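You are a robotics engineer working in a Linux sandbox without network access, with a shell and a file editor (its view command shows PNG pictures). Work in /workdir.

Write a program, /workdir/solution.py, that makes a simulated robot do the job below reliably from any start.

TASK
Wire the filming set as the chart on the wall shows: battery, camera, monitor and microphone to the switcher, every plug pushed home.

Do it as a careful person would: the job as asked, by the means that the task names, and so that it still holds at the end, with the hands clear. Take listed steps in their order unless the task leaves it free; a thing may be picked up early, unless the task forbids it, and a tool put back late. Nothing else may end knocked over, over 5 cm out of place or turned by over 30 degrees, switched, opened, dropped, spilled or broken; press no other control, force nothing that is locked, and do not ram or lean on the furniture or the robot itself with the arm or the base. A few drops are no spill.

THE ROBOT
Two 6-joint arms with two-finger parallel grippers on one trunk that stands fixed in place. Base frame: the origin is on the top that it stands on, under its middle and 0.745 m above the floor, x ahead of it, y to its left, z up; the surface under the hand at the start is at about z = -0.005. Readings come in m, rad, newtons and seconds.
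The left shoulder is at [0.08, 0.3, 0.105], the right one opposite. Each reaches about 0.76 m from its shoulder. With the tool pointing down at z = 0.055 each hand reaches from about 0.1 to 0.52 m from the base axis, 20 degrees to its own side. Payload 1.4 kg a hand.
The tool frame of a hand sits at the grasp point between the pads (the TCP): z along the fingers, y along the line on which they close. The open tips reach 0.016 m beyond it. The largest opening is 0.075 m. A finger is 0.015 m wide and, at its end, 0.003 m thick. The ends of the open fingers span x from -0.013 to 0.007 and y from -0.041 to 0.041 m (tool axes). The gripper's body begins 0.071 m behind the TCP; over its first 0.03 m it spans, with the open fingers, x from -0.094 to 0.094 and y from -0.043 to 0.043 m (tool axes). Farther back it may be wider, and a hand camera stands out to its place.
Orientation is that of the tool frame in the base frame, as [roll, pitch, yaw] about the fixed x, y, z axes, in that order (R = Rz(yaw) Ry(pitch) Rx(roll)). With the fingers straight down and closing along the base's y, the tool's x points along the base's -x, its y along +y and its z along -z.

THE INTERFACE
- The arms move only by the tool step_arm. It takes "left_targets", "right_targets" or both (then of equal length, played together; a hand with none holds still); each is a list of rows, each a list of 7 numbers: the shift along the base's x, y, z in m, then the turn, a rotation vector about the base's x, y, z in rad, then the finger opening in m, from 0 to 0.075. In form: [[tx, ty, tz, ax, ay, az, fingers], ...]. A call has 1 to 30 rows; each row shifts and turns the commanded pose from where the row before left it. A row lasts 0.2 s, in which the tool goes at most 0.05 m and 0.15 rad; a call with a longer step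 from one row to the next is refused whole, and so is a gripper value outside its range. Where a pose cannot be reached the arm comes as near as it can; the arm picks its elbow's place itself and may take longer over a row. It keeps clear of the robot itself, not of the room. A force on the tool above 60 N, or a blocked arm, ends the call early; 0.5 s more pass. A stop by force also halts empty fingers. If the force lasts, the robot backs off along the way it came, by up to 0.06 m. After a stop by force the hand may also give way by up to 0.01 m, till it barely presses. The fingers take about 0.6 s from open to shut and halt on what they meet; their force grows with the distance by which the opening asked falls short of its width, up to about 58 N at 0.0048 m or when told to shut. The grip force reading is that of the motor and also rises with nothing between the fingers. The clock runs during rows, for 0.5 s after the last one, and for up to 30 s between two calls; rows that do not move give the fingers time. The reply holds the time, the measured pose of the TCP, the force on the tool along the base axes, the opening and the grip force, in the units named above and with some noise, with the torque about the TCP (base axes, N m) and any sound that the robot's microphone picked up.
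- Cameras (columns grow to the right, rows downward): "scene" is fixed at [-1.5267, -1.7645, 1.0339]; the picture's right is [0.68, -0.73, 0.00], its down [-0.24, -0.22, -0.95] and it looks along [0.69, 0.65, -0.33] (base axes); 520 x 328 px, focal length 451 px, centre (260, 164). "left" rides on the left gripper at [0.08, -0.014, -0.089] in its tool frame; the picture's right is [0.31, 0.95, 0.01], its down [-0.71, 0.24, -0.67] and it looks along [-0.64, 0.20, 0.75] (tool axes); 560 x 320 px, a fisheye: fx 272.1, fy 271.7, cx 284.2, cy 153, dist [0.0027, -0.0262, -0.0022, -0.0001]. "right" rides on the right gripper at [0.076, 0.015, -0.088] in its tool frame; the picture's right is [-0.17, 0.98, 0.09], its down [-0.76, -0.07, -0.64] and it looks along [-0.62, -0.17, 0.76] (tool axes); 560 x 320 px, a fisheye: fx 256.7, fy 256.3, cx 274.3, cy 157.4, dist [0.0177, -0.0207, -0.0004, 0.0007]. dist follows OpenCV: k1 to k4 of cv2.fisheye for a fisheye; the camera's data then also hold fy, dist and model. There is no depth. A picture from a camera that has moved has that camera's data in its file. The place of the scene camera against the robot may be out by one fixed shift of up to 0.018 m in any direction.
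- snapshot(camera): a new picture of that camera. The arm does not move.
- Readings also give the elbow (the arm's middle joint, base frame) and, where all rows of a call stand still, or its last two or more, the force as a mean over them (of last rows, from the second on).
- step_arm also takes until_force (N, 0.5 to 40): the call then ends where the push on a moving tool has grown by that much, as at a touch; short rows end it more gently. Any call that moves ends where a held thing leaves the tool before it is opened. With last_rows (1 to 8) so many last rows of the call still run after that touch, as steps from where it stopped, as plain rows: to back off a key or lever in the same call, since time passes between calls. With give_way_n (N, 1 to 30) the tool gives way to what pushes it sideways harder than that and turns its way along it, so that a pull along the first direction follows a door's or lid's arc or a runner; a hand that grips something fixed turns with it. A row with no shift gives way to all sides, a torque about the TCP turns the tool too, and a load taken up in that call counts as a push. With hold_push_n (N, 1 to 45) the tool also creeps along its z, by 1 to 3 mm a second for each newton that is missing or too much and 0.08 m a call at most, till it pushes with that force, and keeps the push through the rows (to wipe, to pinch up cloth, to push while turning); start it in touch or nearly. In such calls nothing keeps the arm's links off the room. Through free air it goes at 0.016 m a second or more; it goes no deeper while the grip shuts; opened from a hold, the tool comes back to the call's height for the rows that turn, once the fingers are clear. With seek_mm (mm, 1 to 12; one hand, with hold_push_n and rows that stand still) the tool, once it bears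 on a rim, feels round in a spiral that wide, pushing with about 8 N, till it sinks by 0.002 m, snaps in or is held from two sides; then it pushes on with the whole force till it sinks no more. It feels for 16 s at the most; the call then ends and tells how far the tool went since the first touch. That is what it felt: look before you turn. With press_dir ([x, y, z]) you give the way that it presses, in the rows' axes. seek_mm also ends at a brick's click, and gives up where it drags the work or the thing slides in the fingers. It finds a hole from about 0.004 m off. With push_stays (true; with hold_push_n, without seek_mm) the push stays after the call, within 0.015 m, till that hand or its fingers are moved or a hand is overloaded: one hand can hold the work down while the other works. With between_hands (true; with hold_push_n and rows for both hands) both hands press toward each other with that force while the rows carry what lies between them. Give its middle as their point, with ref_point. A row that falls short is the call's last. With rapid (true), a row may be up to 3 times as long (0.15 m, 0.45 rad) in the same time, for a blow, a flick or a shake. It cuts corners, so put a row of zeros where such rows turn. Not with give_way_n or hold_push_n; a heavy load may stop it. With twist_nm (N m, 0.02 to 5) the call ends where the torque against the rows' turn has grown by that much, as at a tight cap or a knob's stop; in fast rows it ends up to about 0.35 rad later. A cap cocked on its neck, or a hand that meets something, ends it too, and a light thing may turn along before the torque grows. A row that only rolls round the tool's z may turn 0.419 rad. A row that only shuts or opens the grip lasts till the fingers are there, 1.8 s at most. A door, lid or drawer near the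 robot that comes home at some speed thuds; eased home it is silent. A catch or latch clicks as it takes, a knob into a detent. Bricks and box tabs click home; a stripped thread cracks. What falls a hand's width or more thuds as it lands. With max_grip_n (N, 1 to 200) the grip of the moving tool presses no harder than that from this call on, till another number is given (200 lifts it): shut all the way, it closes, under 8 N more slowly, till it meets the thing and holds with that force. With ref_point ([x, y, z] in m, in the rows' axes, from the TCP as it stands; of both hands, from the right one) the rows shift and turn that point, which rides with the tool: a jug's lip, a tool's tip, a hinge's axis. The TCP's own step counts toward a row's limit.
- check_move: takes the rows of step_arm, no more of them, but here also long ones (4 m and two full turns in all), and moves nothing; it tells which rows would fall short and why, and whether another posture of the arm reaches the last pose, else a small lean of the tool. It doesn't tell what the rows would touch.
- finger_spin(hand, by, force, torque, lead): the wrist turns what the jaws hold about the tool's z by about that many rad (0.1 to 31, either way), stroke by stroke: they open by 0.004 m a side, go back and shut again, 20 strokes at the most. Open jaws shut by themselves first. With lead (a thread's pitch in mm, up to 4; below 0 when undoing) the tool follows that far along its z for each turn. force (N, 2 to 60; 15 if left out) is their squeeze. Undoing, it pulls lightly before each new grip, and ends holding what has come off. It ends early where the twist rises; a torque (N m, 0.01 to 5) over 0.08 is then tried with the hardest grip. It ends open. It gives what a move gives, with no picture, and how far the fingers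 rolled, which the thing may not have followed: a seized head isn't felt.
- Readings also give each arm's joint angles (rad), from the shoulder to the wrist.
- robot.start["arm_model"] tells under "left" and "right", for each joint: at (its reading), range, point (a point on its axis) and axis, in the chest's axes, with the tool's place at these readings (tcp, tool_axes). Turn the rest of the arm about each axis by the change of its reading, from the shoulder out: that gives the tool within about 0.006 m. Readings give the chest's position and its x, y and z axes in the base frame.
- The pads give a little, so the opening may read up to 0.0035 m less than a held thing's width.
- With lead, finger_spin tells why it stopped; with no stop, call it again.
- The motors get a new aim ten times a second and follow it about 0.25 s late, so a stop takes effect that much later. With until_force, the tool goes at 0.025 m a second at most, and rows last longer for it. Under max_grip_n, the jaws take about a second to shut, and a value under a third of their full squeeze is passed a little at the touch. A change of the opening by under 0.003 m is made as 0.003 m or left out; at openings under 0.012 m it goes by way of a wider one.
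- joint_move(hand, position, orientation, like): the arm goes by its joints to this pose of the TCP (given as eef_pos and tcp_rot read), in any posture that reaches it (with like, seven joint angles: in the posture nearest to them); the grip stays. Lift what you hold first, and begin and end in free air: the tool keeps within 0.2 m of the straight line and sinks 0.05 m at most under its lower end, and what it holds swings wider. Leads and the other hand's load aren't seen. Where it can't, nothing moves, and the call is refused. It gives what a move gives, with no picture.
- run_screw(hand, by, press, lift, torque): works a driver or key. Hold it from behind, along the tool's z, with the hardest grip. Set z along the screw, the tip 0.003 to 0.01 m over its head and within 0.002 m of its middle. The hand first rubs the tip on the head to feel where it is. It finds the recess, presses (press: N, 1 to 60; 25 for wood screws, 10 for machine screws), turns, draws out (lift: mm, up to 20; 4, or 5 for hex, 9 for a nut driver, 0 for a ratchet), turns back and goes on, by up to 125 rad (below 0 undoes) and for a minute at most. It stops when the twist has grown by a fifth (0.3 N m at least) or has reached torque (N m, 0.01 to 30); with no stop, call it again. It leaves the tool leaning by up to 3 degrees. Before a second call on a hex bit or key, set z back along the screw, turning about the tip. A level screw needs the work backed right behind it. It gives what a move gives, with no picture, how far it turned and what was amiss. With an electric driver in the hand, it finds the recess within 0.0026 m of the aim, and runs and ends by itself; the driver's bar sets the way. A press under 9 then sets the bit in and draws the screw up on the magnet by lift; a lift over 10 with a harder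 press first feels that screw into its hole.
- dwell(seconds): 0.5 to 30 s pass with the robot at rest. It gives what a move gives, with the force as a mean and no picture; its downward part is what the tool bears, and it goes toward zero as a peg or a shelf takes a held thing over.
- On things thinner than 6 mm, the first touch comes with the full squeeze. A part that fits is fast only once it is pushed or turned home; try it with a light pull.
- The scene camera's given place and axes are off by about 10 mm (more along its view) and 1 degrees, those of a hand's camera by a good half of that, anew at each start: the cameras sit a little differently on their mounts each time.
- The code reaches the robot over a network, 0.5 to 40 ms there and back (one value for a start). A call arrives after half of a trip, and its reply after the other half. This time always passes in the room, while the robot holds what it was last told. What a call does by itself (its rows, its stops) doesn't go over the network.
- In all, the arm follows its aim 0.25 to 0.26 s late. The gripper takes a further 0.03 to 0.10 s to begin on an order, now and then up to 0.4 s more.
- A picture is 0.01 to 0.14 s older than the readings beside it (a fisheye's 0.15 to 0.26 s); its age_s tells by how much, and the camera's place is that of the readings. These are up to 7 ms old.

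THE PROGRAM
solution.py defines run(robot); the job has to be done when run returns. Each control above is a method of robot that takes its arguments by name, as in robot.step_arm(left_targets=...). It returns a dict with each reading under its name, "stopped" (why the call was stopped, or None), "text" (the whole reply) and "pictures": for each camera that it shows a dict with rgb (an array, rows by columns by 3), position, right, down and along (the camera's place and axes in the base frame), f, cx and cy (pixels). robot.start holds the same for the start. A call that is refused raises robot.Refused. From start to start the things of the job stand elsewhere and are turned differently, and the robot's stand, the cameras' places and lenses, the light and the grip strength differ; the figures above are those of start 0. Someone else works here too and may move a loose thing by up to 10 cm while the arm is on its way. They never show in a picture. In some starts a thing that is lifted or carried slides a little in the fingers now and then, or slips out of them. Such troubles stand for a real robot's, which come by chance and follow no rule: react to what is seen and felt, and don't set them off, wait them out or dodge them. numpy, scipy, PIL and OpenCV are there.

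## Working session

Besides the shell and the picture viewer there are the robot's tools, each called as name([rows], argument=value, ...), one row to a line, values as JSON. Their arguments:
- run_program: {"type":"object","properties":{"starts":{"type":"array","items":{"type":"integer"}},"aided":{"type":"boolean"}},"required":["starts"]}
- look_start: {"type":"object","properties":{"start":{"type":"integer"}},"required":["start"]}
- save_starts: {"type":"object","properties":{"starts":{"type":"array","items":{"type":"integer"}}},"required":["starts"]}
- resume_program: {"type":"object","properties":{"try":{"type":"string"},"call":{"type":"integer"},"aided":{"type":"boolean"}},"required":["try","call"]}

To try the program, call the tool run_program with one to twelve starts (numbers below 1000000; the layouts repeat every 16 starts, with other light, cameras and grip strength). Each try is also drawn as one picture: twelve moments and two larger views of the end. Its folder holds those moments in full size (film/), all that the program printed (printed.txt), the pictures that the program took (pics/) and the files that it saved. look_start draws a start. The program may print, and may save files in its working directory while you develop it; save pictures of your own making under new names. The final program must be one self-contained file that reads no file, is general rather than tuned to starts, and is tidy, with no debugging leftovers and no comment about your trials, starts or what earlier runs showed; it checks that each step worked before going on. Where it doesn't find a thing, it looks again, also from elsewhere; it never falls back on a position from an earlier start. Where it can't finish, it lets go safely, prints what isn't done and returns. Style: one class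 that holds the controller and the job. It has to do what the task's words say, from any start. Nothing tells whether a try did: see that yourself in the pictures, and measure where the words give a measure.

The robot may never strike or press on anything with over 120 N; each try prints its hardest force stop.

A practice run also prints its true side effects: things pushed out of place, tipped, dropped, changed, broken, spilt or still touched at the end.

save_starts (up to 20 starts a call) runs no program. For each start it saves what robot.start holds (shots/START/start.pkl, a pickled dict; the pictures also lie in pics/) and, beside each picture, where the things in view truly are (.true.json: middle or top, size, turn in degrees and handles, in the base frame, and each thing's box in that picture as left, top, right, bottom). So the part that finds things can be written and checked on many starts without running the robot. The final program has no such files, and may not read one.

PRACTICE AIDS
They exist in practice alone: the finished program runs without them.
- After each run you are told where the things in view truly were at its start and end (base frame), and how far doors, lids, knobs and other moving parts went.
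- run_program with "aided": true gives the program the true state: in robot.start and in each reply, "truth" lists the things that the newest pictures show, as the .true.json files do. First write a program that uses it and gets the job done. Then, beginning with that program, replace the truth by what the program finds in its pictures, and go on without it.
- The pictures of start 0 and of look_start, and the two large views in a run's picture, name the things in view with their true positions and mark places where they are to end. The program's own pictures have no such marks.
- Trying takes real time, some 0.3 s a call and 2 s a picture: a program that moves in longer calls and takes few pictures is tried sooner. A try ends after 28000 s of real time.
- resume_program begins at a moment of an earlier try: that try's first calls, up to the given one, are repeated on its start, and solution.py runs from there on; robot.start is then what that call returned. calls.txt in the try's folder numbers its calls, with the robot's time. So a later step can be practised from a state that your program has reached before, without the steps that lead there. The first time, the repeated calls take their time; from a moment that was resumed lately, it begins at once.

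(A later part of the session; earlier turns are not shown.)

```bash
cd /workdir; cat src/d_leads.py src/e_pick.py
```

```text
    # ---------------------------------------------------------------- finding the leads

    def cover(self, view, eye, solids):
        """The pixels that convex solids cover, each given by points on its surface."""
        mask = np.zeros(view.grey.shape, np.uint8)
        for points in solids:
            points = points[(points - eye[0]) @ eye[1][:, 2] > 0.25 * length(points - eye[0])]
            if len(points):
                cv2.fillConvexPoly(mask, cv2.convexHull(self.project(view, eye, points).round().astype(np.int32)), 1)
        return mask > 0

    @staticmethod
    def skin(centres, radii):
        ways = grid(*[[-1, -0.001, 1]] * 3)
        return (centres[:, None] + radii[:, None, None] * ways / length(ways)[:, None]).reshape(-1, 3)

    def finger_cover(self, view, sides=(1, -1), margin=0.0015):
        finger = self.skin(FINGER_BALLS[:, :3] - TOE + [0, view.opening / 2, 0], FINGER_BALLS[:, 3] + margin)
        return self.cover(view, self.eye_on_hand(view.hand), [finger * [1, side, 1] for side in sides])

    def paint(self, view):
        """Work out where a view shows the table, and how much each pixel there looks like each lead."""
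        if view.paints:
            return view.paints
        eye, solids = self.eye(view), []
        rays = self.rays(view, eye, np.stack(np.meshgrid(*map(np.arange, view.grey.shape[::-1])), -1))
        view.ranges = (eye[0][2] - self.table - 0.006) / np.maximum(-rays[..., 2], 1e-3)
        view.ground = eye[0] + rays * view.ranges[..., None]
        for name in self.gear:
            for box in np.array(self.blocks([name])):
                solids.append(box[:3] + grid(*[np.linspace(-1, 1, 5)] * 3) * (box[3:6] + 0.003) @ turn(UP * box[6]).T)
                solids[-1][:, 2] = np.maximum(solids[-1][:, 2], self.table + 0.012 * (name != 'battery'))
        centres, radii = view.other_arm
        solids += [self.skin(centres[part], radii[part]) for part in np.split(np.arange(len(radii)), [11, 22, 35])]
        bare = ((view.ranges < 0.55) & (rays[..., 2] < -0.3) & (cv2.erode(view.rgb.max(2), np.ones((5, 5))) > 12)
                & ~self.cover(view, eye, solids) & ~self.finger_cover(view))
        view.bare = bare.astype(np.float32)
        rgb = view.rgb / (np.median(view.rgb[bare], 0) if bare.any() else 128)
        view.tones = {colour: rgb @ np.float32(lead.tint) for colour, lead in LEADS.items()}
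        for colour, tone in view.tones.items():
            view.paints[colour] = np.clip(2.5 * tone / (rgb.max(2) + 0.15) - 0.75, 0, 1) * bare
        view.tones['white'] = 1.5 * rgb.min(2)
        light = usual = rgb.min(2)
        filled = np.where(bare, np.maximum(light, 0.85), cv2.dilate(light * bare, np.ones((9, 9))))
        for size in (91, 61, 41, 27, 19):
            wide = cv2.morphologyEx(filled, cv2.MORPH_OPEN, np.ones((size, size)))
            usual = np.where(size > np.minimum(0.028 * view.focal[0] / view.ranges, 90), wide, usual)
        usual = np.maximum(1.06 * usual, cv2.medianBlur(np.uint8(np.where(bare, 100 * light.clip(0.85, 2.5), 100)), 61) / np.float32(100))
        step = np.maximum(cv2.dilate(light, np.ones((5, 5))) / usual - 1, 0.28)
        view.paints['white'] = np.clip(2 * (light / usual - 1) / step - 0.5, 0, 1) * bare
        return view.paints

    def plug_shape(self, colour):
        """Points on the edges of a plug's body: x towards its tip, y to the left, z up."""
        half = np.array(LEADS[colour].half)
        if LEADS[colour].kind == 'video':
            signs, ways = grid(*[[-1, 1]] * 3), grid(*[[0, 1]] * 3)[1:]
            points = signs[:, None] * (half - 1.8 + 1.8 * ways / length(ways)[:, None])
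        else:
            points = half * np.array([np.c_[np.full(24, end), circle(24)] for end in (-1, 1)])
        return points.reshape(-1, 3) * self.scale / 1000

    def outline(self, view, eye, points, count):
        """Pixels along the outlines of sets of points, with their outward normals and the length each stands for."""
        pixels = self.project(view, eye, points)
        corners = np.take_along_axis(pixels, np.argmax(pixels @ circle(24).T, -2)[..., None], -2)[..., None, :]
        sides = np.roll(corners, -1, -3) - corners
        spans = length(sides) + 1e-9
        return corners + sides * (np.arange(count)[:, None] + 0.5) / count, sides[..., ::-1] * [1, -1] / spans[..., None], spans / count

    def plug_score(self, view, colour, places):
        """How well the outlines of plugs that lie at these places (x, y, yaw) fit a view, from 0 to 1."""
        eye, paint, tone = self.eye(view), self.paint(view)[colour], view.tones[colour]
        middles = np.c_[places[:, :2], np.full(len(places), self.table + 0.0065)][:, None]
        pixels, normals, spans = self.outline(view, eye, middles + self.plug_shape(colour) @ turn(-places[:, 2:] * UP), 4)
        step = self.sample(tone, pixels - 1.2 * normals) - self.sample(tone, pixels + 1.2 * normals)
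        edge = np.average(np.mean(step / np.hypot(step, 0.2), 2), 1, spans[..., 0])
        inside = self.project(view, eye, middles + 0.003 * UP + np.array([[-0.009], [0], [0.009]]) * ahead(places[:, 2:]))
        return edge - 0.3 * (1 - self.sample(paint, inside).mean(1))

    def trace(self, view, colour, place):
        """Follow the cord from a plug for as long as it shows: x, y and the yaw back to the plug, every 10 mm."""
        eye, paints = self.eye(view), self.paint(view)
        hidden = np.maximum(1 - view.bare, sum(paints.values()) - paints[colour])
        point, yaw = np.r_[place[:2], self.table + 0.004] - 0.015 * ahead(place[2]), place[2]
        cord, bends, blind = [], np.radians(np.arange(-40, 41, 4)), 0
        while blind < 4 and len(cord) < 40:
            line = point - np.linspace(0.006, 0.018, 5)[:, None, None] * ahead(yaw + bends)
            flank = np.cross(line - eye[0], ahead(yaw + bends))
            flank *= 0.007 / length(flank)[..., None]
            middle, *flanks = (self.sample(paints[colour], self.project(view, eye, line + side * flank)) for side in (0, 1, -1))
            seen = (middle - np.maximum(*flanks)).mean(0)
            best = np.argmax(np.convolve(seen, [0.1, 0.25, 0.3, 0.25, 0.1], 'same') - 0.2 * np.abs(bends))
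            if seen[best] + self.sample(hidden, self.project(view, eye, line[:, best])).mean() < 0.3:
                break
            yaw += bends[best]
            point = point - 0.01 * ahead(yaw)
            blind = 0 if seen[best] > 0.45 else blind + 1
            if not blind:
                cord.append([*point[:2], yaw])
        return np.reshape(cord, (-1, 3))

    def find_plugs(self, view, colour):
        """The plugs of this colour that lie on the table in a view, the clearest first."""
        paint, plugs = self.paint(view)[colour], []
        depth = cv2.distanceTransform((paint > 0.5).astype(np.uint8), cv2.DIST_L2, 5) * view.ranges / view.focal[0]
        for _ in range(25):
            pixel = np.unravel_index(np.argmax(depth), depth.shape)
            if depth[pixel] < (0.003 if colour == 'white' else 0.004):
                break
            middle = view.ground[pixel]
            depth[length(view.ground - middle) < 0.02] = 0
            score, place = climb(lambda places: self.plug_score(view, colour, places),
                                 np.r_[middle[:2], 0], np.array([0.008, 0.008, np.pi]), count=120)
            cord, place = max(((self.trace(view, colour, way), way) for way in (place, place + [0, 0, np.pi])),
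                              key=lambda pair: len(pair[0]))
            if score > 0.55 and len(cord) >= 2:
                plugs.append(Record(colour=colour, place=place, score=score + 0.01 * min(len(cord), 15), view=view, cord=cord))
        return self.distinct(plugs)

    @staticmethod
    def distinct(plugs):
        kept = []
        for plug in sorted(plugs, key=lambda plug: -plug.score):
            if all(length(plug.place[:2] - other.place[:2]) > 0.025 for other in kept):
                kept.append(plug)
        return kept
    # ---------------------------------------------------------------- picking plugs up

    @staticmethod
    def mirrored(hand, x, y, z, yaw, tilt):
        return np.array([x, y * SIDE[hand], z]), attitude(np.radians(yaw * SIDE[hand]), np.radians(tilt))

    def parked(self, hand):
        return length(self.pose(hand)[0] - self.mirrored(hand, *PARKED)[0]) < 0.03

    def park(self, hand):
        if not self.parked(hand):
            self.travel(hand, *self.mirrored(hand, *PARKED))

    def look_from(self, hand, pose):
        self.park(OTHER[hand])
        self.grip[hand] = WIDE
        self.travel(hand, *self.mirrored(hand, *pose), still=2)
        return self.look(hand)

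    def loose_plugs(self, view, colour):
        seats = [self.socket(*socket)[:2] - 0.02 * ahead(self.gear[socket[0]][3])[:2]
                 for socket, seated in self.seated.items() if seated == colour]
        eye = self.eye(view)[0]
        share = 1 - 0.035 / (eye[2] - self.table - 0.006)
        return [plug for plug in self.find_plugs(view, colour)
                if all(length(eye[:2] + share * (plug.place[:2] - eye[:2]) - seat) > 0.03 for seat in seats)]

    def search(self, colours, thorough):
        """Look over the table, from more and more places, for the loose plugs of these colours."""
        found = {colour: [] for colour in colours}
        wanted = {colour: 2 - list(self.seated.values()).count(colour) for colour in colours}
        first, second = sorted(SIDE, key=self.parked)
        for hand, pose in [(hand, pose) for hand, poses in ((first, LOOKOUTS[:3]), (second, LOOKOUTS), (first, LOOKOUTS[3:]))
                           for pose in poses]:
            view = self.look_from(hand, pose)
            self.watch(view)
            for colour in colours:
                found[colour] = self.distinct(found[colour] + self.loose_plugs(view, colour))
            if not thorough and all(sum(plug.score > 1 for plug in found[colour]) >= wanted[colour] for colour in colours):
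                break
        return [plug for colour in colours for plug in found[colour][:wanted[colour]] if plug.score > 0.8]

    def clutter(self, plug, spots, opening):
        """How much of other leads lies where the fingers would close at these spots (x, y, yaw), from 0 to 1."""
        view = plug.view
        others = cv2.blur(sum(paint for colour, paint in view.paints.items() if colour != plug.colour), (3, 3))
        sweep = grid(np.linspace(-0.008, 0.012, 6), np.linspace(-1, 1, 17) * (opening / 2 + 0.004), [0.003])
        points = np.c_[spots[:, :2], np.full(len(spots), self.table)][:, None] + sweep @ turn(-spots[:, 2:] * UP)
        return np.sort(self.sample(others, self.project(view, self.eye(view), points)))[:, -4:].mean(1).clip(0, 1)

    def width(self, colour):
        return 2 * LEADS[colour].half[1] * self.scale / 1000

    def grasps(self, plug, hand, ways, on_cord=False):
        """The grasps of a plug, or of its cord, in these ways (turn, tilt, roll) that the hand can make."""
        width = 0.005 if on_cord else self.width(plug.colour)
        found = []
        for spot in plug.cord[1:20:2] if on_cord else [plug.place]:
            frames = attitude(spot[2] + ways[:, 0], ways[:, 1], ways[:, 2])
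            toes = (np.r_[spot[:2], self.table] - 0.003 * ahead(spot[2])
                    + (GRIP_POINT[0] + 0.003) * ahead(spot[2] + ways[:, 0]))
            for slack in (0.018, 0.009):
                opening = width + slack
                room = np.minimum(*(self.room(hand, toes + UP * up, frames, opening) for up in (0, 0.05)))
                clutter = self.clutter(plug, np.c_[toes[:, :2], spot[2] + ways[:, 0]], opening)
                costs = (6 * np.maximum(clutter - 0.2, 0) + 0.004 / np.maximum(room, 1e-4) + 0.004 / slack + 2 * np.abs(ways[:, 2])
                         + 0.05 * np.abs(np.sin(ways[:, 0])) / slack + on_cord + 10 * length(spot[:2] - plug.place[:2]))
                found += [Record(plug=plug, hand=hand, way=way, toe=toe, frame=frame, opening=opening, width=width,
                                 on_cord=on_cord, spot=spot, cost=cost)
                          for way, toe, frame, cost, gap in zip(ways, toes, frames, costs, room) if gap > 0.002]
        return sorted(found, key=lambda grasp: grasp.cost)

    def touch_down(self, hand, toe, frame):
        """Lower the fingers on to the table, and tell whether they got that far."""
        self.shift(hand, toe - 0.012 * UP, frame, step=0.003, until_force=4)
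        return self.pose(hand)[0][2] < toe[2] + 0.005

    def take(self, grasp, ways):
        """Look at a plug from close by, then grip and lift it. Returns the grasp that was made, or None."""
        hand, colour = grasp.hand, grasp.plug.colour
        self.park(OTHER[hand])
        for _ in range(3):
            self.grip[hand] = grasp.opening
            if not self.travel(hand, grasp.toe + 0.05 * UP, grasp.frame, still=2):
                return None
            view = self.look(hand)
            plugs = [plug for plug in self.loose_plugs(view, colour)
                     if plug.score > 0.8 and length(plug.place[:2] - grasp.plug.place[:2]) < 0.12]
            if plugs:
                plug = min(plugs, key=lambda plug: length(plug.place[:2] - grasp.plug.place[:2]))
                options = self.grasps(plug, hand, ways, grasp.on_cord)
            else:
                options = [grasp] * grasp.on_cord
            if not options:
                return None
            planned, grasp = grasp, min(options, key=lambda option: option.cost + 20 * length(option.toe - grasp.toe))
            if length(grasp.toe - planned.toe) < 0.015 and length(turn_between(grasp.frame, planned.frame)) < 0.3:
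                break
        self.grip[hand] = grasp.opening
        lean = abs(grasp.frame[2, 1]) * grasp.opening / 2
        if not (self.settle(hand, grasp.toe + (0.016 + lean) * UP, grasp.frame, 0.001, 3)
                and self.touch_down(hand, grasp.toe + lean * UP, grasp.frame)):
            return self.let_go(hand)
        toe, sight = self.pose(hand)[0], grasp.toe - self.eye(view)[0]
        self.shift(hand, grasp.toe + sight * (toe[2] - lean - self.table) / sight[2] + (0.0015 + lean) * UP, grasp.frame, still=1)
        if not -0.0035 < self.fingers(hand, 0) - grasp.width < 0.0015 + 0.01 * grasp.on_cord:
            return self.let_go(hand)
        toe, frame = self.pose(hand)
        self.held = Record(colour=colour, width=grasp.width, tilt=grasp.way[1], seat=np.zeros(6))
        self.shift(hand, toe + 0.06 * UP, frame)
        return grasp if self.holds(hand) else self.let_go(hand)

    def holds(self, hand):
        return self.reading[hand + '_opening'] > max(0.001, self.held.width - 0.004)

    def let_go(self, hand):
        """Open the fingers a little and lift them off what they held."""
        self.fingers(hand, min(WIDE, max(self.grip[hand], self.reading[hand + '_opening'] + 0.012)))
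        toe, frame = self.pose(hand)
        self.shift(hand, toe + 0.03 * UP - 0.02 * frame[:, 2], frame, step=0.012)

    def anchor(self, colour):
        """Where a lead is plugged in already: the socket and the yaw of its plug; or None."""
        return next(((self.socket(*socket), self.gear[socket[0]][3])
                     for socket, seated in self.seated.items() if seated == colour), None)

    def tether(self, colour):
        anchor = self.anchor(colour)
        return anchor and (anchor[0] - 0.06 * ahead(anchor[1]), CORD_REACH)

    def lay_down(self, hand, toe, frame, way):
        """Draw what the hand holds along way to a spot on the table, so that its cord trails, and let it go."""
        start = toe + 0.03 * UP - 0.05 * way
        if self.room(hand, start, frame, self.held.width) < 0.005:
            start = toe + 0.03 * UP
        if self.travel(hand, start, frame, 0.03, self.tether(self.held.colour)) and self.holds(hand):
            self.shift(hand, toe + 0.012 * UP, frame)
            self.shift(hand, toe + 0.003 * UP, frame)
        self.let_go(hand)

    def resting_places(self, plug, sockets):
        """Where a plug could lie (x, y, yaw) to be picked up for one of these sockets, and what each costs."""
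        x, y, twist = grid(np.arange(0.18, 0.41, 0.035), np.arange(-0.35, 0.351, 0.035), [-0.5, 0, 0.5]).T
        points, anchor = np.c_[x, y, np.full(len(x), self.table)], self.anchor(plug.colour)
        if anchor:
            pull = points - anchor[0] + 0.16 * ahead(anchor[1])
            span = length(points - self.tether(plug.colour)[0])
            costs = np.where(span < CORD_REACH - 0.02, 12 * np.abs(span - 0.3), np.inf)
        else:
            pull = points - np.r_[plug.cord[:15][-1, :2], self.table]
            costs = 15 * np.maximum(0.2 - length(pull), 0) + 2 * length(points[:, :2] - plug.place[:2])
        places = np.c_[x, y, np.arctan2(pull[:, 1], pull[:, 0]) + twist]
        room = np.zeros(len(places))
        for hand in SIDE:
            for tilt in {tilt for socket in sockets for tilt in self.tilts(hand, socket, plug.colour)[:1]}:
                room = np.maximum(room, np.min([self.room(hand, points, attitude(places[:, 2] + stray, tilt), 0.04)
                                                for stray in (-0.35, 0.35, -twist)], 0))
        costs = costs + np.where(room > 0.01, 0.03 / np.maximum(room, 0.01), np.inf) + np.abs(twist)
        costs = costs + 3 * self.clutter(plug, places, 0.06) + 1 - self.sample(plug.view.bare, self.project(plug.view, self.eye(plug.view), points))
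        return places[np.isfinite(costs)], costs[np.isfinite(costs)]

    def shifts(self, plug, sockets):
        """The ways to move a plug to where it can be picked up well: grasps with a goal each."""
        places, costs = self.resting_places(plug, sockets)
        ways, found = grid([0, np.pi], [0.05, 0.55], [0, -0.35, 0.35]), []
        for hand in SIDE if len(places) else ():
            best = {}
            for grasp in self.grasps(plug, hand, ways) + self.grasps(plug, hand, ways[::3], on_cord=True):
                best.setdefault((*grasp.way[:2], grasp.on_cord), grasp)
            for grasp in best.values():
                behind = min(0.06, length(grasp.spot[:2] - plug.place[:2]))
                toes = np.c_[places[:, :2], np.full(len(places), self.table)] - behind * ahead(places[:, 2])
                frames = attitude(places[:, 2] + grasp.way[0], grasp.way[1])
                total = costs + np.where(self.room(hand, toes, frames, 0.04) > 0.01, grasp.cost, np.inf)
                goal = np.argmin(total)
                grasp.cost, grasp.goal = total[goal], (toes[goal], frames[goal], ahead(places[goal, 2]))
                found.append(grasp)
        return [grasp for grasp in found if np.isfinite(grasp.cost)]
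```

```bash
cd /workdir; cat src/f_insert.py src/h_job.py src/z_main.py; cat dev/wrap.py dev/off.py dev/show.py dev/ed.py dev/mk.sh
```

```text
    # ---------------------------------------------------------------- plugging in

    def in_hand(self, seat):
        """The middle and the axes, in the tool frame, of a held plug that sits so far off its usual seat."""
        level = attitude(0.0, self.held.tilt).T
        return (seat[..., :3] - GRIP_POINT) @ level.T, level @ heading(seat[..., 3], seat[..., 4], seat[..., 5])

    def gauge(self, views):
        """Fit the held plug's seat in the fingers to its outline and the rim of its rear end."""
        colour, eye = self.held.colour, self.eye_on_hand(views[0].hand)
        shape, clear = self.plug_shape(colour), 1 - np.float32(self.finger_cover(views[0], [np.sign(eye[0][1])], -0.0003))
        tint = np.c_[np.array(LEADS[colour].tint), [0.2, 0.2, 0.2]].astype(np.float32)
        images = [view.rgb @ tint for view in views]

        def score(seats):
            middles, axes = self.in_hand(seats)
            total = 0
            for points in (shape, shape[shape[:, 0] < 0]):
                pixels, normals, spans = self.outline(views[0], eye, middles[:, None] + points @ np.swapaxes(axes, 1, 2), 5)
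                steps = [length(self.sample(image, pixels - normals) - self.sample(image, pixels + normals)) for image in images]
                edge = np.mean([step / np.hypot(step, 40) for step in steps], 0)
                seen = self.sample(clear, pixels - 1.5 * normals)
                total = total + np.average(np.mean(edge * seen + 0.5 * (1 - seen), 2), 1, spans[..., 0])
            return total / 2 - 0.005 * np.sum((seats / SEAT_SPREAD) ** 2, 1)

        quality, self.held.seat = climb(score, self.held.seat, 2 * SEAT_SPREAD, rounds=16)
        return quality

    def plug_pose(self, tip, yaw):
        """The hand's pose that puts the held plug's tip at this point, level and heading along yaw."""
        middle, axes = self.in_hand(self.held.seat)
        lead, frame = LEADS[self.held.colour], heading(yaw) @ axes.T
        return tip - ahead(yaw) * (lead.half[0] + lead.tip) * self.scale / 1000 - frame @ middle, frame

    def run_out(self, name):
        """How far a piece of gear can slide before it meets the batten behind the switcher."""
        place, row = self.gear[name], self.gear['switcher']
        rear = place[:3] + 0.122 * self.scale * ahead(place[3])
        return max(0, (row[:3] - rear) @ ahead(row[3]) + 0.13 * self.scale) / max(0.1, np.cos(place[3] - row[3]))

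    def tilts(self, hand, socket, colour):
        """The tilts at which a hand can push a plug home in this socket, the best first."""
        yaw = self.gear[socket[0]][3]
        home = self.socket(*socket) + heading(yaw) @ (GRIP_POINT - [0.0135, 0, 0])
        frames, opening = attitude(yaw, TILTS), self.width(colour) + 0.01
        room = np.minimum(*(self.room(hand, home + step, frames, opening) for step in (0, 0.04 * UP - 0.05 * ahead(yaw))))
        reach = self.leeway(hand, self.posture(hand, home + self.run_out(socket[0]) * ahead(yaw), frames))
        return [TILTS[i] for i in np.argsort(-np.minimum(room, 0.007), kind='stable') if room[i] > 0.002 and reach[i] > 0.05]

    def press(self, hand, toe, frame, force):
        """Hold a pose and push with a force, by aiming the soft joints beyond it."""
        joints = self.posture(hand, toe, frame)
        if self.leeway(hand, joints) < 0:
            return False
        _, _, points, axes = self.chain(hand, joints)
        torques = np.sum(np.cross(toe + frame @ [-0.007, 0, -0.003] - points, force) * axes, 1)
        goal = joints - self.offsets(hand, joints - self.error[hand][:6]) + torques / STIFFNESS
        count = 2 + int(np.abs(goal - self.aim[hand]).max() / 0.06)
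        return self.drive(hand, np.linspace(self.aim[hand], goal, count + 1)[1:], still=2)

    def push(self, hand, toe, frame, way, most):
        """Push along way, ever harder while nothing yields, until a plug snaps home or the force is reached."""
        self.aim[hand], self.sounds, force, gone = self.motors(hand), [], 2, 0
        for _ in range(70):
            if not self.press(hand, toe + way * (gone + 0.0005), frame, force * (way - 0.12 * UP)):
                break
            before, gone = gone, (self.pose(hand)[0] - toe) @ way
            force += 2 * (gone - before < 0.002)
            if self.snapped() or force > most or not self.holds(hand):
                break
        self.press(hand, *self.pose(hand), 0 * way)
        return gone

    def snapped(self):
        return any('snap' in sound for sound in self.sounds)

    def sight(self, view, name):
        """Correct a face's place across the line of sight by those landmarks that the fingers leave free."""
        eye, place = self.eye(view), self.gear[name]
        marks = self.match_marks(view, eye, name, place, 4)
        if len(marks):
            rays, points = self.rays(view, eye, marks[:, 2:4]), self.on_face(place, *marks[:, :2].T)
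            seen = eye[0] + rays * ((place[:3] - eye[0]) @ ahead(place[3]) / (rays @ ahead(place[3])))[:, None]
            nearest = np.argsort(length(points - self.pose(view.hand)[0]))[:5]
            self.gear[name] = place + np.r_[np.median((seen - points)[nearest], 0), 0]
        return len(marks)

    def plug_in(self, hand, socket):
        """Push the held plug home in a socket, trying round the spot where the socket shows."""
        name, tether = socket[0], self.tether(self.held.colour)
        for aside, up in PROBES:
            yaw = self.gear[name][3]
            if not self.travel(hand, *self.plug_pose(self.socket(*socket) - 0.02 * ahead(yaw) + 0.04 * UP, yaw), 0.03, tether, 2):
                return False
            above = self.look(hand)
            reading = self.holds(hand) and self.track(above, name, self.gear[name])
            if not reading or self.gauge([above]) < 0.3:
                return False
            self.gear[name] = reading[1]
            yaw = self.gear[name][3]
            way, offset = ahead(yaw), heading(yaw) @ [0, aside, up] / 1000
            self.settle(hand, *self.plug_pose(self.socket(*socket) + offset - 0.012 * way + 0.003 * UP, yaw), 0.001, 2)
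            before = self.look(hand)
            self.sight(before, name)
            self.gauge([above, before])
            for gap, tries in ((0.007, 2), (0.004, 5)):
                self.settle(hand, *self.plug_pose(self.socket(*socket) + offset - gap * way, yaw), 0.0004, tries)
            toe, frame = self.plug_pose(self.socket(*socket) + offset, yaw)
            gone = self.push(hand, toe, frame, way, 30 if LEADS[self.held.colour].kind == 'video' else 18)
            self.gear[name] = self.gear[name] + np.r_[way, 0] * max(0, gone - LEADS[self.held.colour].tip / 1000 - 0.002)
            if self.snapped():
                return True
            toe, frame = self.pose(hand)
            self.shift(hand, toe - way * (LEADS[self.held.colour].tip / 1000 + 0.01), frame, 0.008)
        return False

    # ---------------------------------------------------------------- the job

    def watch(self, view):
        """Bring the places of the gear up to date from a view."""
        for name, place in self.gear.items():
            if reading := self.track(view, name, place):
                self.gear[name] = np.r_[reading[1][:2], self.table + SOCKET_HEIGHT * self.scale, reading[1][3]]

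    def survey(self):
        """Find the gear, and calibrate the arms and their cameras on it."""
        for hand in SIDE:
            self.grip[hand] = WIDE
            self.shift(hand, self.pose(hand)[0] + [-0.01, 0, 0.06], attitude(0.0, 0.25))
            self.shift(hand, *self.mirrored(hand, *SURVEY[0]), step=0.04)
        views = [self.look_from(hand, pose) for hand in SIDE for pose in SURVEY]
        self.toes = [(views[i * len(SURVEY)], self.find_toes(hand, views)) for i, hand in enumerate(SIDE)]
        self.discover(views, list(GEAR))
        self.calibrate(views)
        for hand, side in SIDE.items():
            self.park(OTHER[hand])
            near = sorted(self.gear, key=lambda name: -side * self.gear[name][1])[:3]
            for index, yaw, tilt, roll, up in CLOSE_UPS:
                place = self.gear[near[index]]
                yaw = place[3] + side * np.radians(yaw)
                frame = attitude(yaw, np.radians(tilt), side * np.radians(roll))
                toes = place[:3] + up * UP - np.array([[0.07], [0.1], [0.13]]) * ahead(yaw)
                toes = toes[self.room(hand, toes, frame, WIDE) > 0.02]
                if len(toes) and self.travel(hand, toes[0], frame, still=2):
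                    views.append(self.look(hand))
        self.calibrate(views)

    def read_chart(self):
        return {'battery': '12 V', 'camera': 'IN 2', 'monitor': 'OUT', 'microphone': 'MIC'}

    def open_sockets(self, links):
        """For each lead that is to be plugged in next, the sockets that it may go to."""
        sockets = {}
        for colour, lead in LEADS.items():
            for link in links:
                ends = [self.seated.get(socket) for socket in link]
                if colour in ends and None in ends:
                    return {colour: [link[ends.index(None)]]}
                if ends == [None, None] and colour not in self.seated.values() and GEAR[link[0][0]].sockets[0][1] == lead.kind:
                    sockets.setdefault(colour, []).extend(link)
        return sockets

    def choices(self, plugs, sockets):
        """What could be done next with these plugs: grasps that lead to a socket, or to a better place."""
        choices = []
        for plug in plugs:
            for socket in sockets[plug.colour]:
                for hand in SIDE:
                    tilts = self.tilts(hand, socket, plug.colour)[:1]
                    ways = grid([0, -0.15, 0.15, -0.3, 0.3], tilts, [0])
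                    for grasp in self.grasps(plug, hand, ways)[:1] if tilts else ():
                        grasp.socket, grasp.ways = socket, ways
                        grasp.cost += 3 * length(self.socket(*socket)[:2] - plug.place[:2])
                        choices.append(grasp)
            for grasp in self.shifts(plug, sockets[plug.colour]):
                grasp.socket, grasp.ways = None, grasp.way[None]
                grasp.cost += 1.5
                choices.append(grasp)
        return choices

    def wire(self, links):
        tried, fruitless = Counter(), 0
        while (sockets := self.open_sockets(links)) and fruitless < 6:
            fruitless += 1
            choices = self.choices(self.search(sockets, fruitless // 3), sockets)
            for choice in choices:
                choice.key = choice.hand, choice.plug.colour, choice.socket, choice.on_cord, len(self.seated)
            if not choices:
                continue
            choice = min(choices, key=lambda choice: choice.cost + 1.5 * tried[choice.key])
            tried[choice.key] += 1
            fruitless *= not self.carry_out(choice)

    def carry_out(self, choice):
        """Pick a plug up and take it to its socket or its new place. Tells whether it went home in a socket."""
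        hand, grasp = choice.hand, self.take(choice, choice.ways)
        if grasp and choice.socket and self.plug_in(hand, choice.socket):
            self.seated[choice.socket] = choice.plug.colour
            self.let_go(hand)
            return True
        if grasp:
            self.lay_down(hand, *((grasp.toe, grasp.frame, ahead(grasp.spot[2])) if choice.socket else choice.goal))
        return False

    def run(self):
        self.survey()
        chart = self.read_chart()
        links = [((name, GEAR[name].sockets[0][2]), ('switcher', label)) for name, label in chart.items() if name in self.gear]
        self.wire(links)
        for hand in SIDE:
            self.park(hand)
        for socket in sum(links, ()):
            if socket not in self.seated:
                print('Not plugged in: %s, %s' % socket)


def run(robot):
    Wirer(robot).run()


import pickle, builtins, time, traceback, copy
np.set_printoptions(precision=1, suppress=True, linewidth=220)
def log(*a):
    with open('log.txt', 'a') as f: builtins.print(*a, file=f)
d = np.radians
def mm(v): return '[' + ' '.join('%.1f' % (x * 1e3) for x in np.ravel(v)) + ']'
def cm(v): return '[' + ' '.join('%.0f' % (x * 1e3) for x in np.ravel(v)) + ']'
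def dg(v): return '<' + ' '.join('%.0f' % ((np.degrees(x) + 180) % 360 - 180) for x in np.ravel(v)) + '>'
class Proxy:
    def __init__(s, r):
        s.r = r; s.start = {k: v for k, v in r.start.items() if k != 'truth'}; s.Refused = r.Refused; s.truth = []; s.calls = 0; s.moves = []
        st = dict(s.start); st['pictures'] = {h: {k: v for k, v in p.items() if k != 'rgb'} for h, p in st['pictures'].items()}; pickle.dump(st, open('start.pkl', 'wb'))
    def snapshot(s, **k):
        o = s.r.snapshot(**k); s.calls += 1; s.truth = o.get('truth') or []; s.pic = dict(o['pictures'][k['camera']]); s.pic['rgb'] = np.array(s.pic['rgb']); return o
    def step_arm(s, **k):
        o = s.r.step_arm(**k); s.calls += 1; s.truth = o.get('truth') or s.truth
        s.moves.append((k, {a: v for a, v in o.items() if a not in ('pictures', 'truth', 'text')}))
        if o.get('heard') or (o['stopped'] and 'until_force' not in k): log('    !', s.calls, o.get('heard'), str(o['stopped'])[:90], [f.name for f in traceback.extract_stack() if f.name not in ('drive', 'follow', 'step_arm')][-4:])
        return o
class Dev(Wirer):
    n = 0; target = None
    def look(self, h):
        v = super().look(h); v.n = self.n; tag = traceback.extract_stack()[-2].name
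        pickle.dump(dict(tag=tag, hand=h, pic=self.robot.pic, truth=self.robot.truth, call=self.robot.calls, o={k: x for k, x in self.reading.items() if k not in ('pictures', 'truth')},
                         state={k: getattr(self, k) for k in ('error', 'gear', 'table', 'scale', 'seated', 'held', 'grip', 'target')}), open(f's{self.n:03d}.pkl', 'wb')); self.n += 1
        return v
    def tgear(self, name):
        for t in self.robot.truth:
            if t['name'] == name:
                a = d(t['yaw'] + 90); k = max(t['size']) / {'switcher': .254, 'battery': .148, 'camera': .146, 'monitor': .194, 'microphone': .21}[name]
                return np.r_[(np.array(t['centre']) - ahead(a) * t['size'][1] / 2)[:2], t['foot_top_z'][0] + 0.0407 * k, a], k
    def tplug(self, col, near):
        T = [t for t in self.robot.truth if t['name'] == col + ' plug']
        if T:
            t = min(T, key=lambda t: length(np.array(t['centre'])[:2] - near[:2])); return np.array(t['centre']), d(t['yaw'] + 90), d(t['tilt'] - 90), t['size'][2]
    def rel(self, h):
        g, p = self.tgear(self.target[0]), self.tplug(self.held.colour, self.pose(h)[0])
        if not (g and p): return ''
        u = next(s[0] for s in GEAR[self.target[0]].sockets if s[2] == self.target[1]); S = g[0][:3] + ahead(g[0][3] - np.pi / 2) * u * g[1] / 1e3
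        return mm((p[0] + heading(p[1], p[2])[:, 0] * p[3] / 2 - S) @ heading(g[0][3])) + dg([p[1] - g[0][3], p[2]])
    def travel(self, h, toe, frame, *a, **k):
        p = self.pose(h)[0]; r = super().travel(h, toe, frame, *a, **k)
        if not r: log('    NO TRAVEL #%d' % self.n, h, cm(p), cm(toe), dg(self.posture(h, np.asarray(toe, float), frame)), 'at', cm(self.pose(h)[0]), traceback.extract_stack()[-2].name)
        return r
    def calibrate(self, V):
        r = super().calibrate(V); log('cal k %.3f table %.1f' % (self.scale, self.table * 1e3), ' '.join(n[:3] + cm(g[:2]) + dg(g[3]) for n, g in self.gear.items()))
    def search(self, *a):
        P = super().search(*a); log(' search #%d' % self.n, ' '.join('%s%s%s%.2f' % (p.colour[0], cm(p.place[:2]), dg(p.place[2]), p.score) for p in P)); return P
    def carry_out(self, c):
        log('DO call %d #%d t%.0f' % (self.robot.calls, self.n, self.reading['t']), c.hand, c.plug.colour, cm(c.spot[:2]), dg(c.spot[2]), 'way', dg(c.way), 'cord' * c.on_cord, c.socket or 'to ' + cm(c.goal[0][:2]) + dg(np.arctan2(c.goal[2][1], c.goal[2][0])), 'cost %.1f' % c.cost)
        r = super().carry_out(c); log('  ==> SEATED' if r else '  ==> -'); return r
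    def touch_down(self, h, toe, frame):
        r = super().touch_down(h, toe, frame); self.td = mm(self.pose(h)[0] - toe); return r
    def fingers(self, h, o):
        r = super().fingers(h, o)
        if o == 0: self.td += ' shut' + mm(r)
        return r
    def take(self, g, ways):
        self.td = ''; r = super().take(g, ways); log('  take', bool(r), self.td, r and dg(r.way) + cm(r.opening)); return r
    def gauge(self, V):
        q = super().gauge(V); self.gs = getattr(self, 'gs', '') + ' #%d q%.2f' % (V[-1].n, q) + mm(self.held.seat[:3]) + dg(self.held.seat[3:5]); return q
    def sight(self, v, name):
        g = self.gear[name].copy(); r = super().sight(v, name); self.gs += ' sight%s' % r + mm((self.gear[name] - g)[:3] @ heading(g[3])); return r
    def plug_in(self, h, s):
        self.target = s; self.gs = ''; r = super().plug_in(h, s); self.target = None
        if self.gs: log('  ', self.gs)
        return r
    def push(self, h, toe, frame, way, *a):
        self.tr = []; self.p0 = toe, np.array([way, np.cross(UP, way), UP]); s = mm(self.p0[1] @ (self.pose(h)[0] - toe)) + ' true' + (self.rel(h) if self.target else '')
        r = super().push(h, toe, frame, way, *a); log('  ', self.gs, '\n   push', s, 'SNAP' * self.snapped(), self.tr[-2:-1]); self.gs = ''
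        with open('push.txt', 'a') as f: builtins.print(self.target, self.robot.calls, s, *self.tr, sep='\n  ', file=f)
        return r
    def press(self, h, toe, frame, F):
        r = super().press(h, toe, frame, F); self.tr.append('%.0f' % length(F[:2]) + mm(self.p0[1] @ (self.pose(h)[0] - self.p0[0])) + (self.rel(h) if self.target else '') + 'F' + cm(self.p0[1] @ self.reading[h + '_wrist_force'] / 1e3)); return r
def run(robot):
    w = Dev(Proxy(robot)); t = time.time()
    try: w.run()
    except Exception: log(traceback.format_exc()); print('EXCEPTION')
    pickle.dump(w.robot.moves, open('moves.pkl', 'wb')); log('END seated', len(w.seated), 'calls', w.robot.calls, 'pics', w.n, 't %.0f real %.0f' % (w.reading['t'], time.time() - t))
import sys,glob,pickle,time
exec(''.join(open(f).read() for f in sorted(glob.glob('/workdir/src/[a-y]_*.py'))))
np.set_printoptions(precision=2,suppress=True,linewidth=200); d=np.radians
def load(run):
    L=[pickle.load(open(f,'rb')) for f in sorted(glob.glob(f'/workdir/runs/{run}/s[0-9]*.pkl'))]; n=int(run.split('start')[1])
    import os
    class Rb:
        start=pickle.load(open(f'/workdir/runs/{run}/start.pkl' if os.path.exists(f'/workdir/runs/{run}/start.pkl') else f'/workdir/shots/{n}/start.pkl','rb'))
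        def snapshot(s,camera): return {'pictures':{camera:s.pic}}
    w=Wirer(Rb()); V=[]; w.true={}
    for r in L:
        w.robot.pic=r['pic']; w.reading=r['o']; v=w.look(r['hand']); v.rec=r; v.tag=r['tag']; V.append(v)
        for t in r['truth'] or []:
            if t['name'] in GEAR and t['name'] not in w.true:
                a=d(t['yaw']+90); k=max(t['size'])/{'switcher':.254,'battery':.148,'camera':.146,'monitor':.194,'microphone':.21}[t['name']]; w.tk=k if t['name']=='switcher' else getattr(w,'tk',k); w.tz=t['foot_top_z'][0]
                c=np.array(t['centre'])-ahead(a)*t['size'][1]/2; w.true[t['name']]=np.r_[c[:2],w.tz+.041*k,a]
    return w,V

def at(run,i):
    """the Wirer and the view as they were at picture i of a run"""
    r=pickle.load(open(f'/workdir/runs/{run}/s{i:03d}.pkl','rb'))
    class Rb:
        start=pickle.load(open(f'/workdir/runs/{run}/start.pkl','rb'))
        def snapshot(s,camera): return {'pictures':{camera:r['pic']}}
    w=Wirer(Rb()); w.__dict__.update(r['state']); w.reading=r['o']; v=w.look(r['hand']); v.rec=r; return w,v
def moves(run,a,b):
    w,_=at(run,len(glob.glob(f'/workdir/runs/{run}/s[0-9]*.pkl'))-1); M=pickle.load(open(f'/workdir/runs/{run}/moves.pkl','rb'))
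    for k,o in M:
        if a<=o['t']<=b:
            h='left' if 'left_targets' in k else 'right'; w.reading=o; p,R=w.pose(h); q=w.joints(h)
            print('%.0f'%o['t'],h[0],len(k[h+'_targets']),np.round(p*1e3,1),np.round(np.degrees(q)),'cl %.0f'%(1e3*w.clearance(h,q,o[h+'_opening'])),np.round(o[h+'_wrist_force']),'op %.1f'%(o[h+'_opening']*1e3),str(o['stopped'] or '')[:60])
import sys,pickle,numpy as np; sys.path.insert(0,'/workdir/dev')
from mont import mont
import glob
run=sys.argv[1]; idx=list(eval(sys.argv[2])); sc=float(sys.argv[3]); cols=int(sys.argv[4]); crop=eval(sys.argv[5]) if len(sys.argv)>5 else (0,320,0,560)
L=[pickle.load(open(f'/workdir/runs/{run}/s{i:03d}.pkl','rb')) for i in idx]
mont([(255*(r['pic']['rgb'][crop[0]:crop[1],crop[2]:crop[3],::-1]/255.)**0.75).astype(np.uint8) for r in L],cols,'/workdir/view/a.png',sc,labels=[f"{i} {r['hand'][0]} {r['tag']}" for i,r in zip(idx,L)])
def sub(f,*pairs):
    import glob
    f=glob.glob('/workdir/src/'+f+'_*.py')[0] if len(f)==1 else f
    s=open(f).read()
    for a,b in zip(pairs[::2],pairs[1::2]):
        assert s.count(a)==1,(a,s.count(a)); s=s.replace(a,b)
    open(f,'w').write(s)
def method(name,text):
    """replace a whole method (with its decorator) in whichever src file holds it"""
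    import glob,re
    for f in glob.glob('/workdir/src/*.py'):
        s=open(f).read(); m=re.search(r'(    @\w+\n)?    def '+name+r'\(.*?(?=\n    (def |@|# ---)|\Z)',s,re.S)
        if m:
            open(f,'w').write(s[:m.start()]+text.strip('\n')+'\n'*bool(text)+s[m.end()+(not text):]); return
    raise KeyError(name)
#!/bin/bash
cd /workdir; if [ "$1" = final ]; then cat src/*.py > solution.py; else cat src/[a-y]_*.py dev/wrap.py $1 > solution.py; fi; python -m py_compile solution.py && wc -l solution.py; rm -rf __pycache__
```

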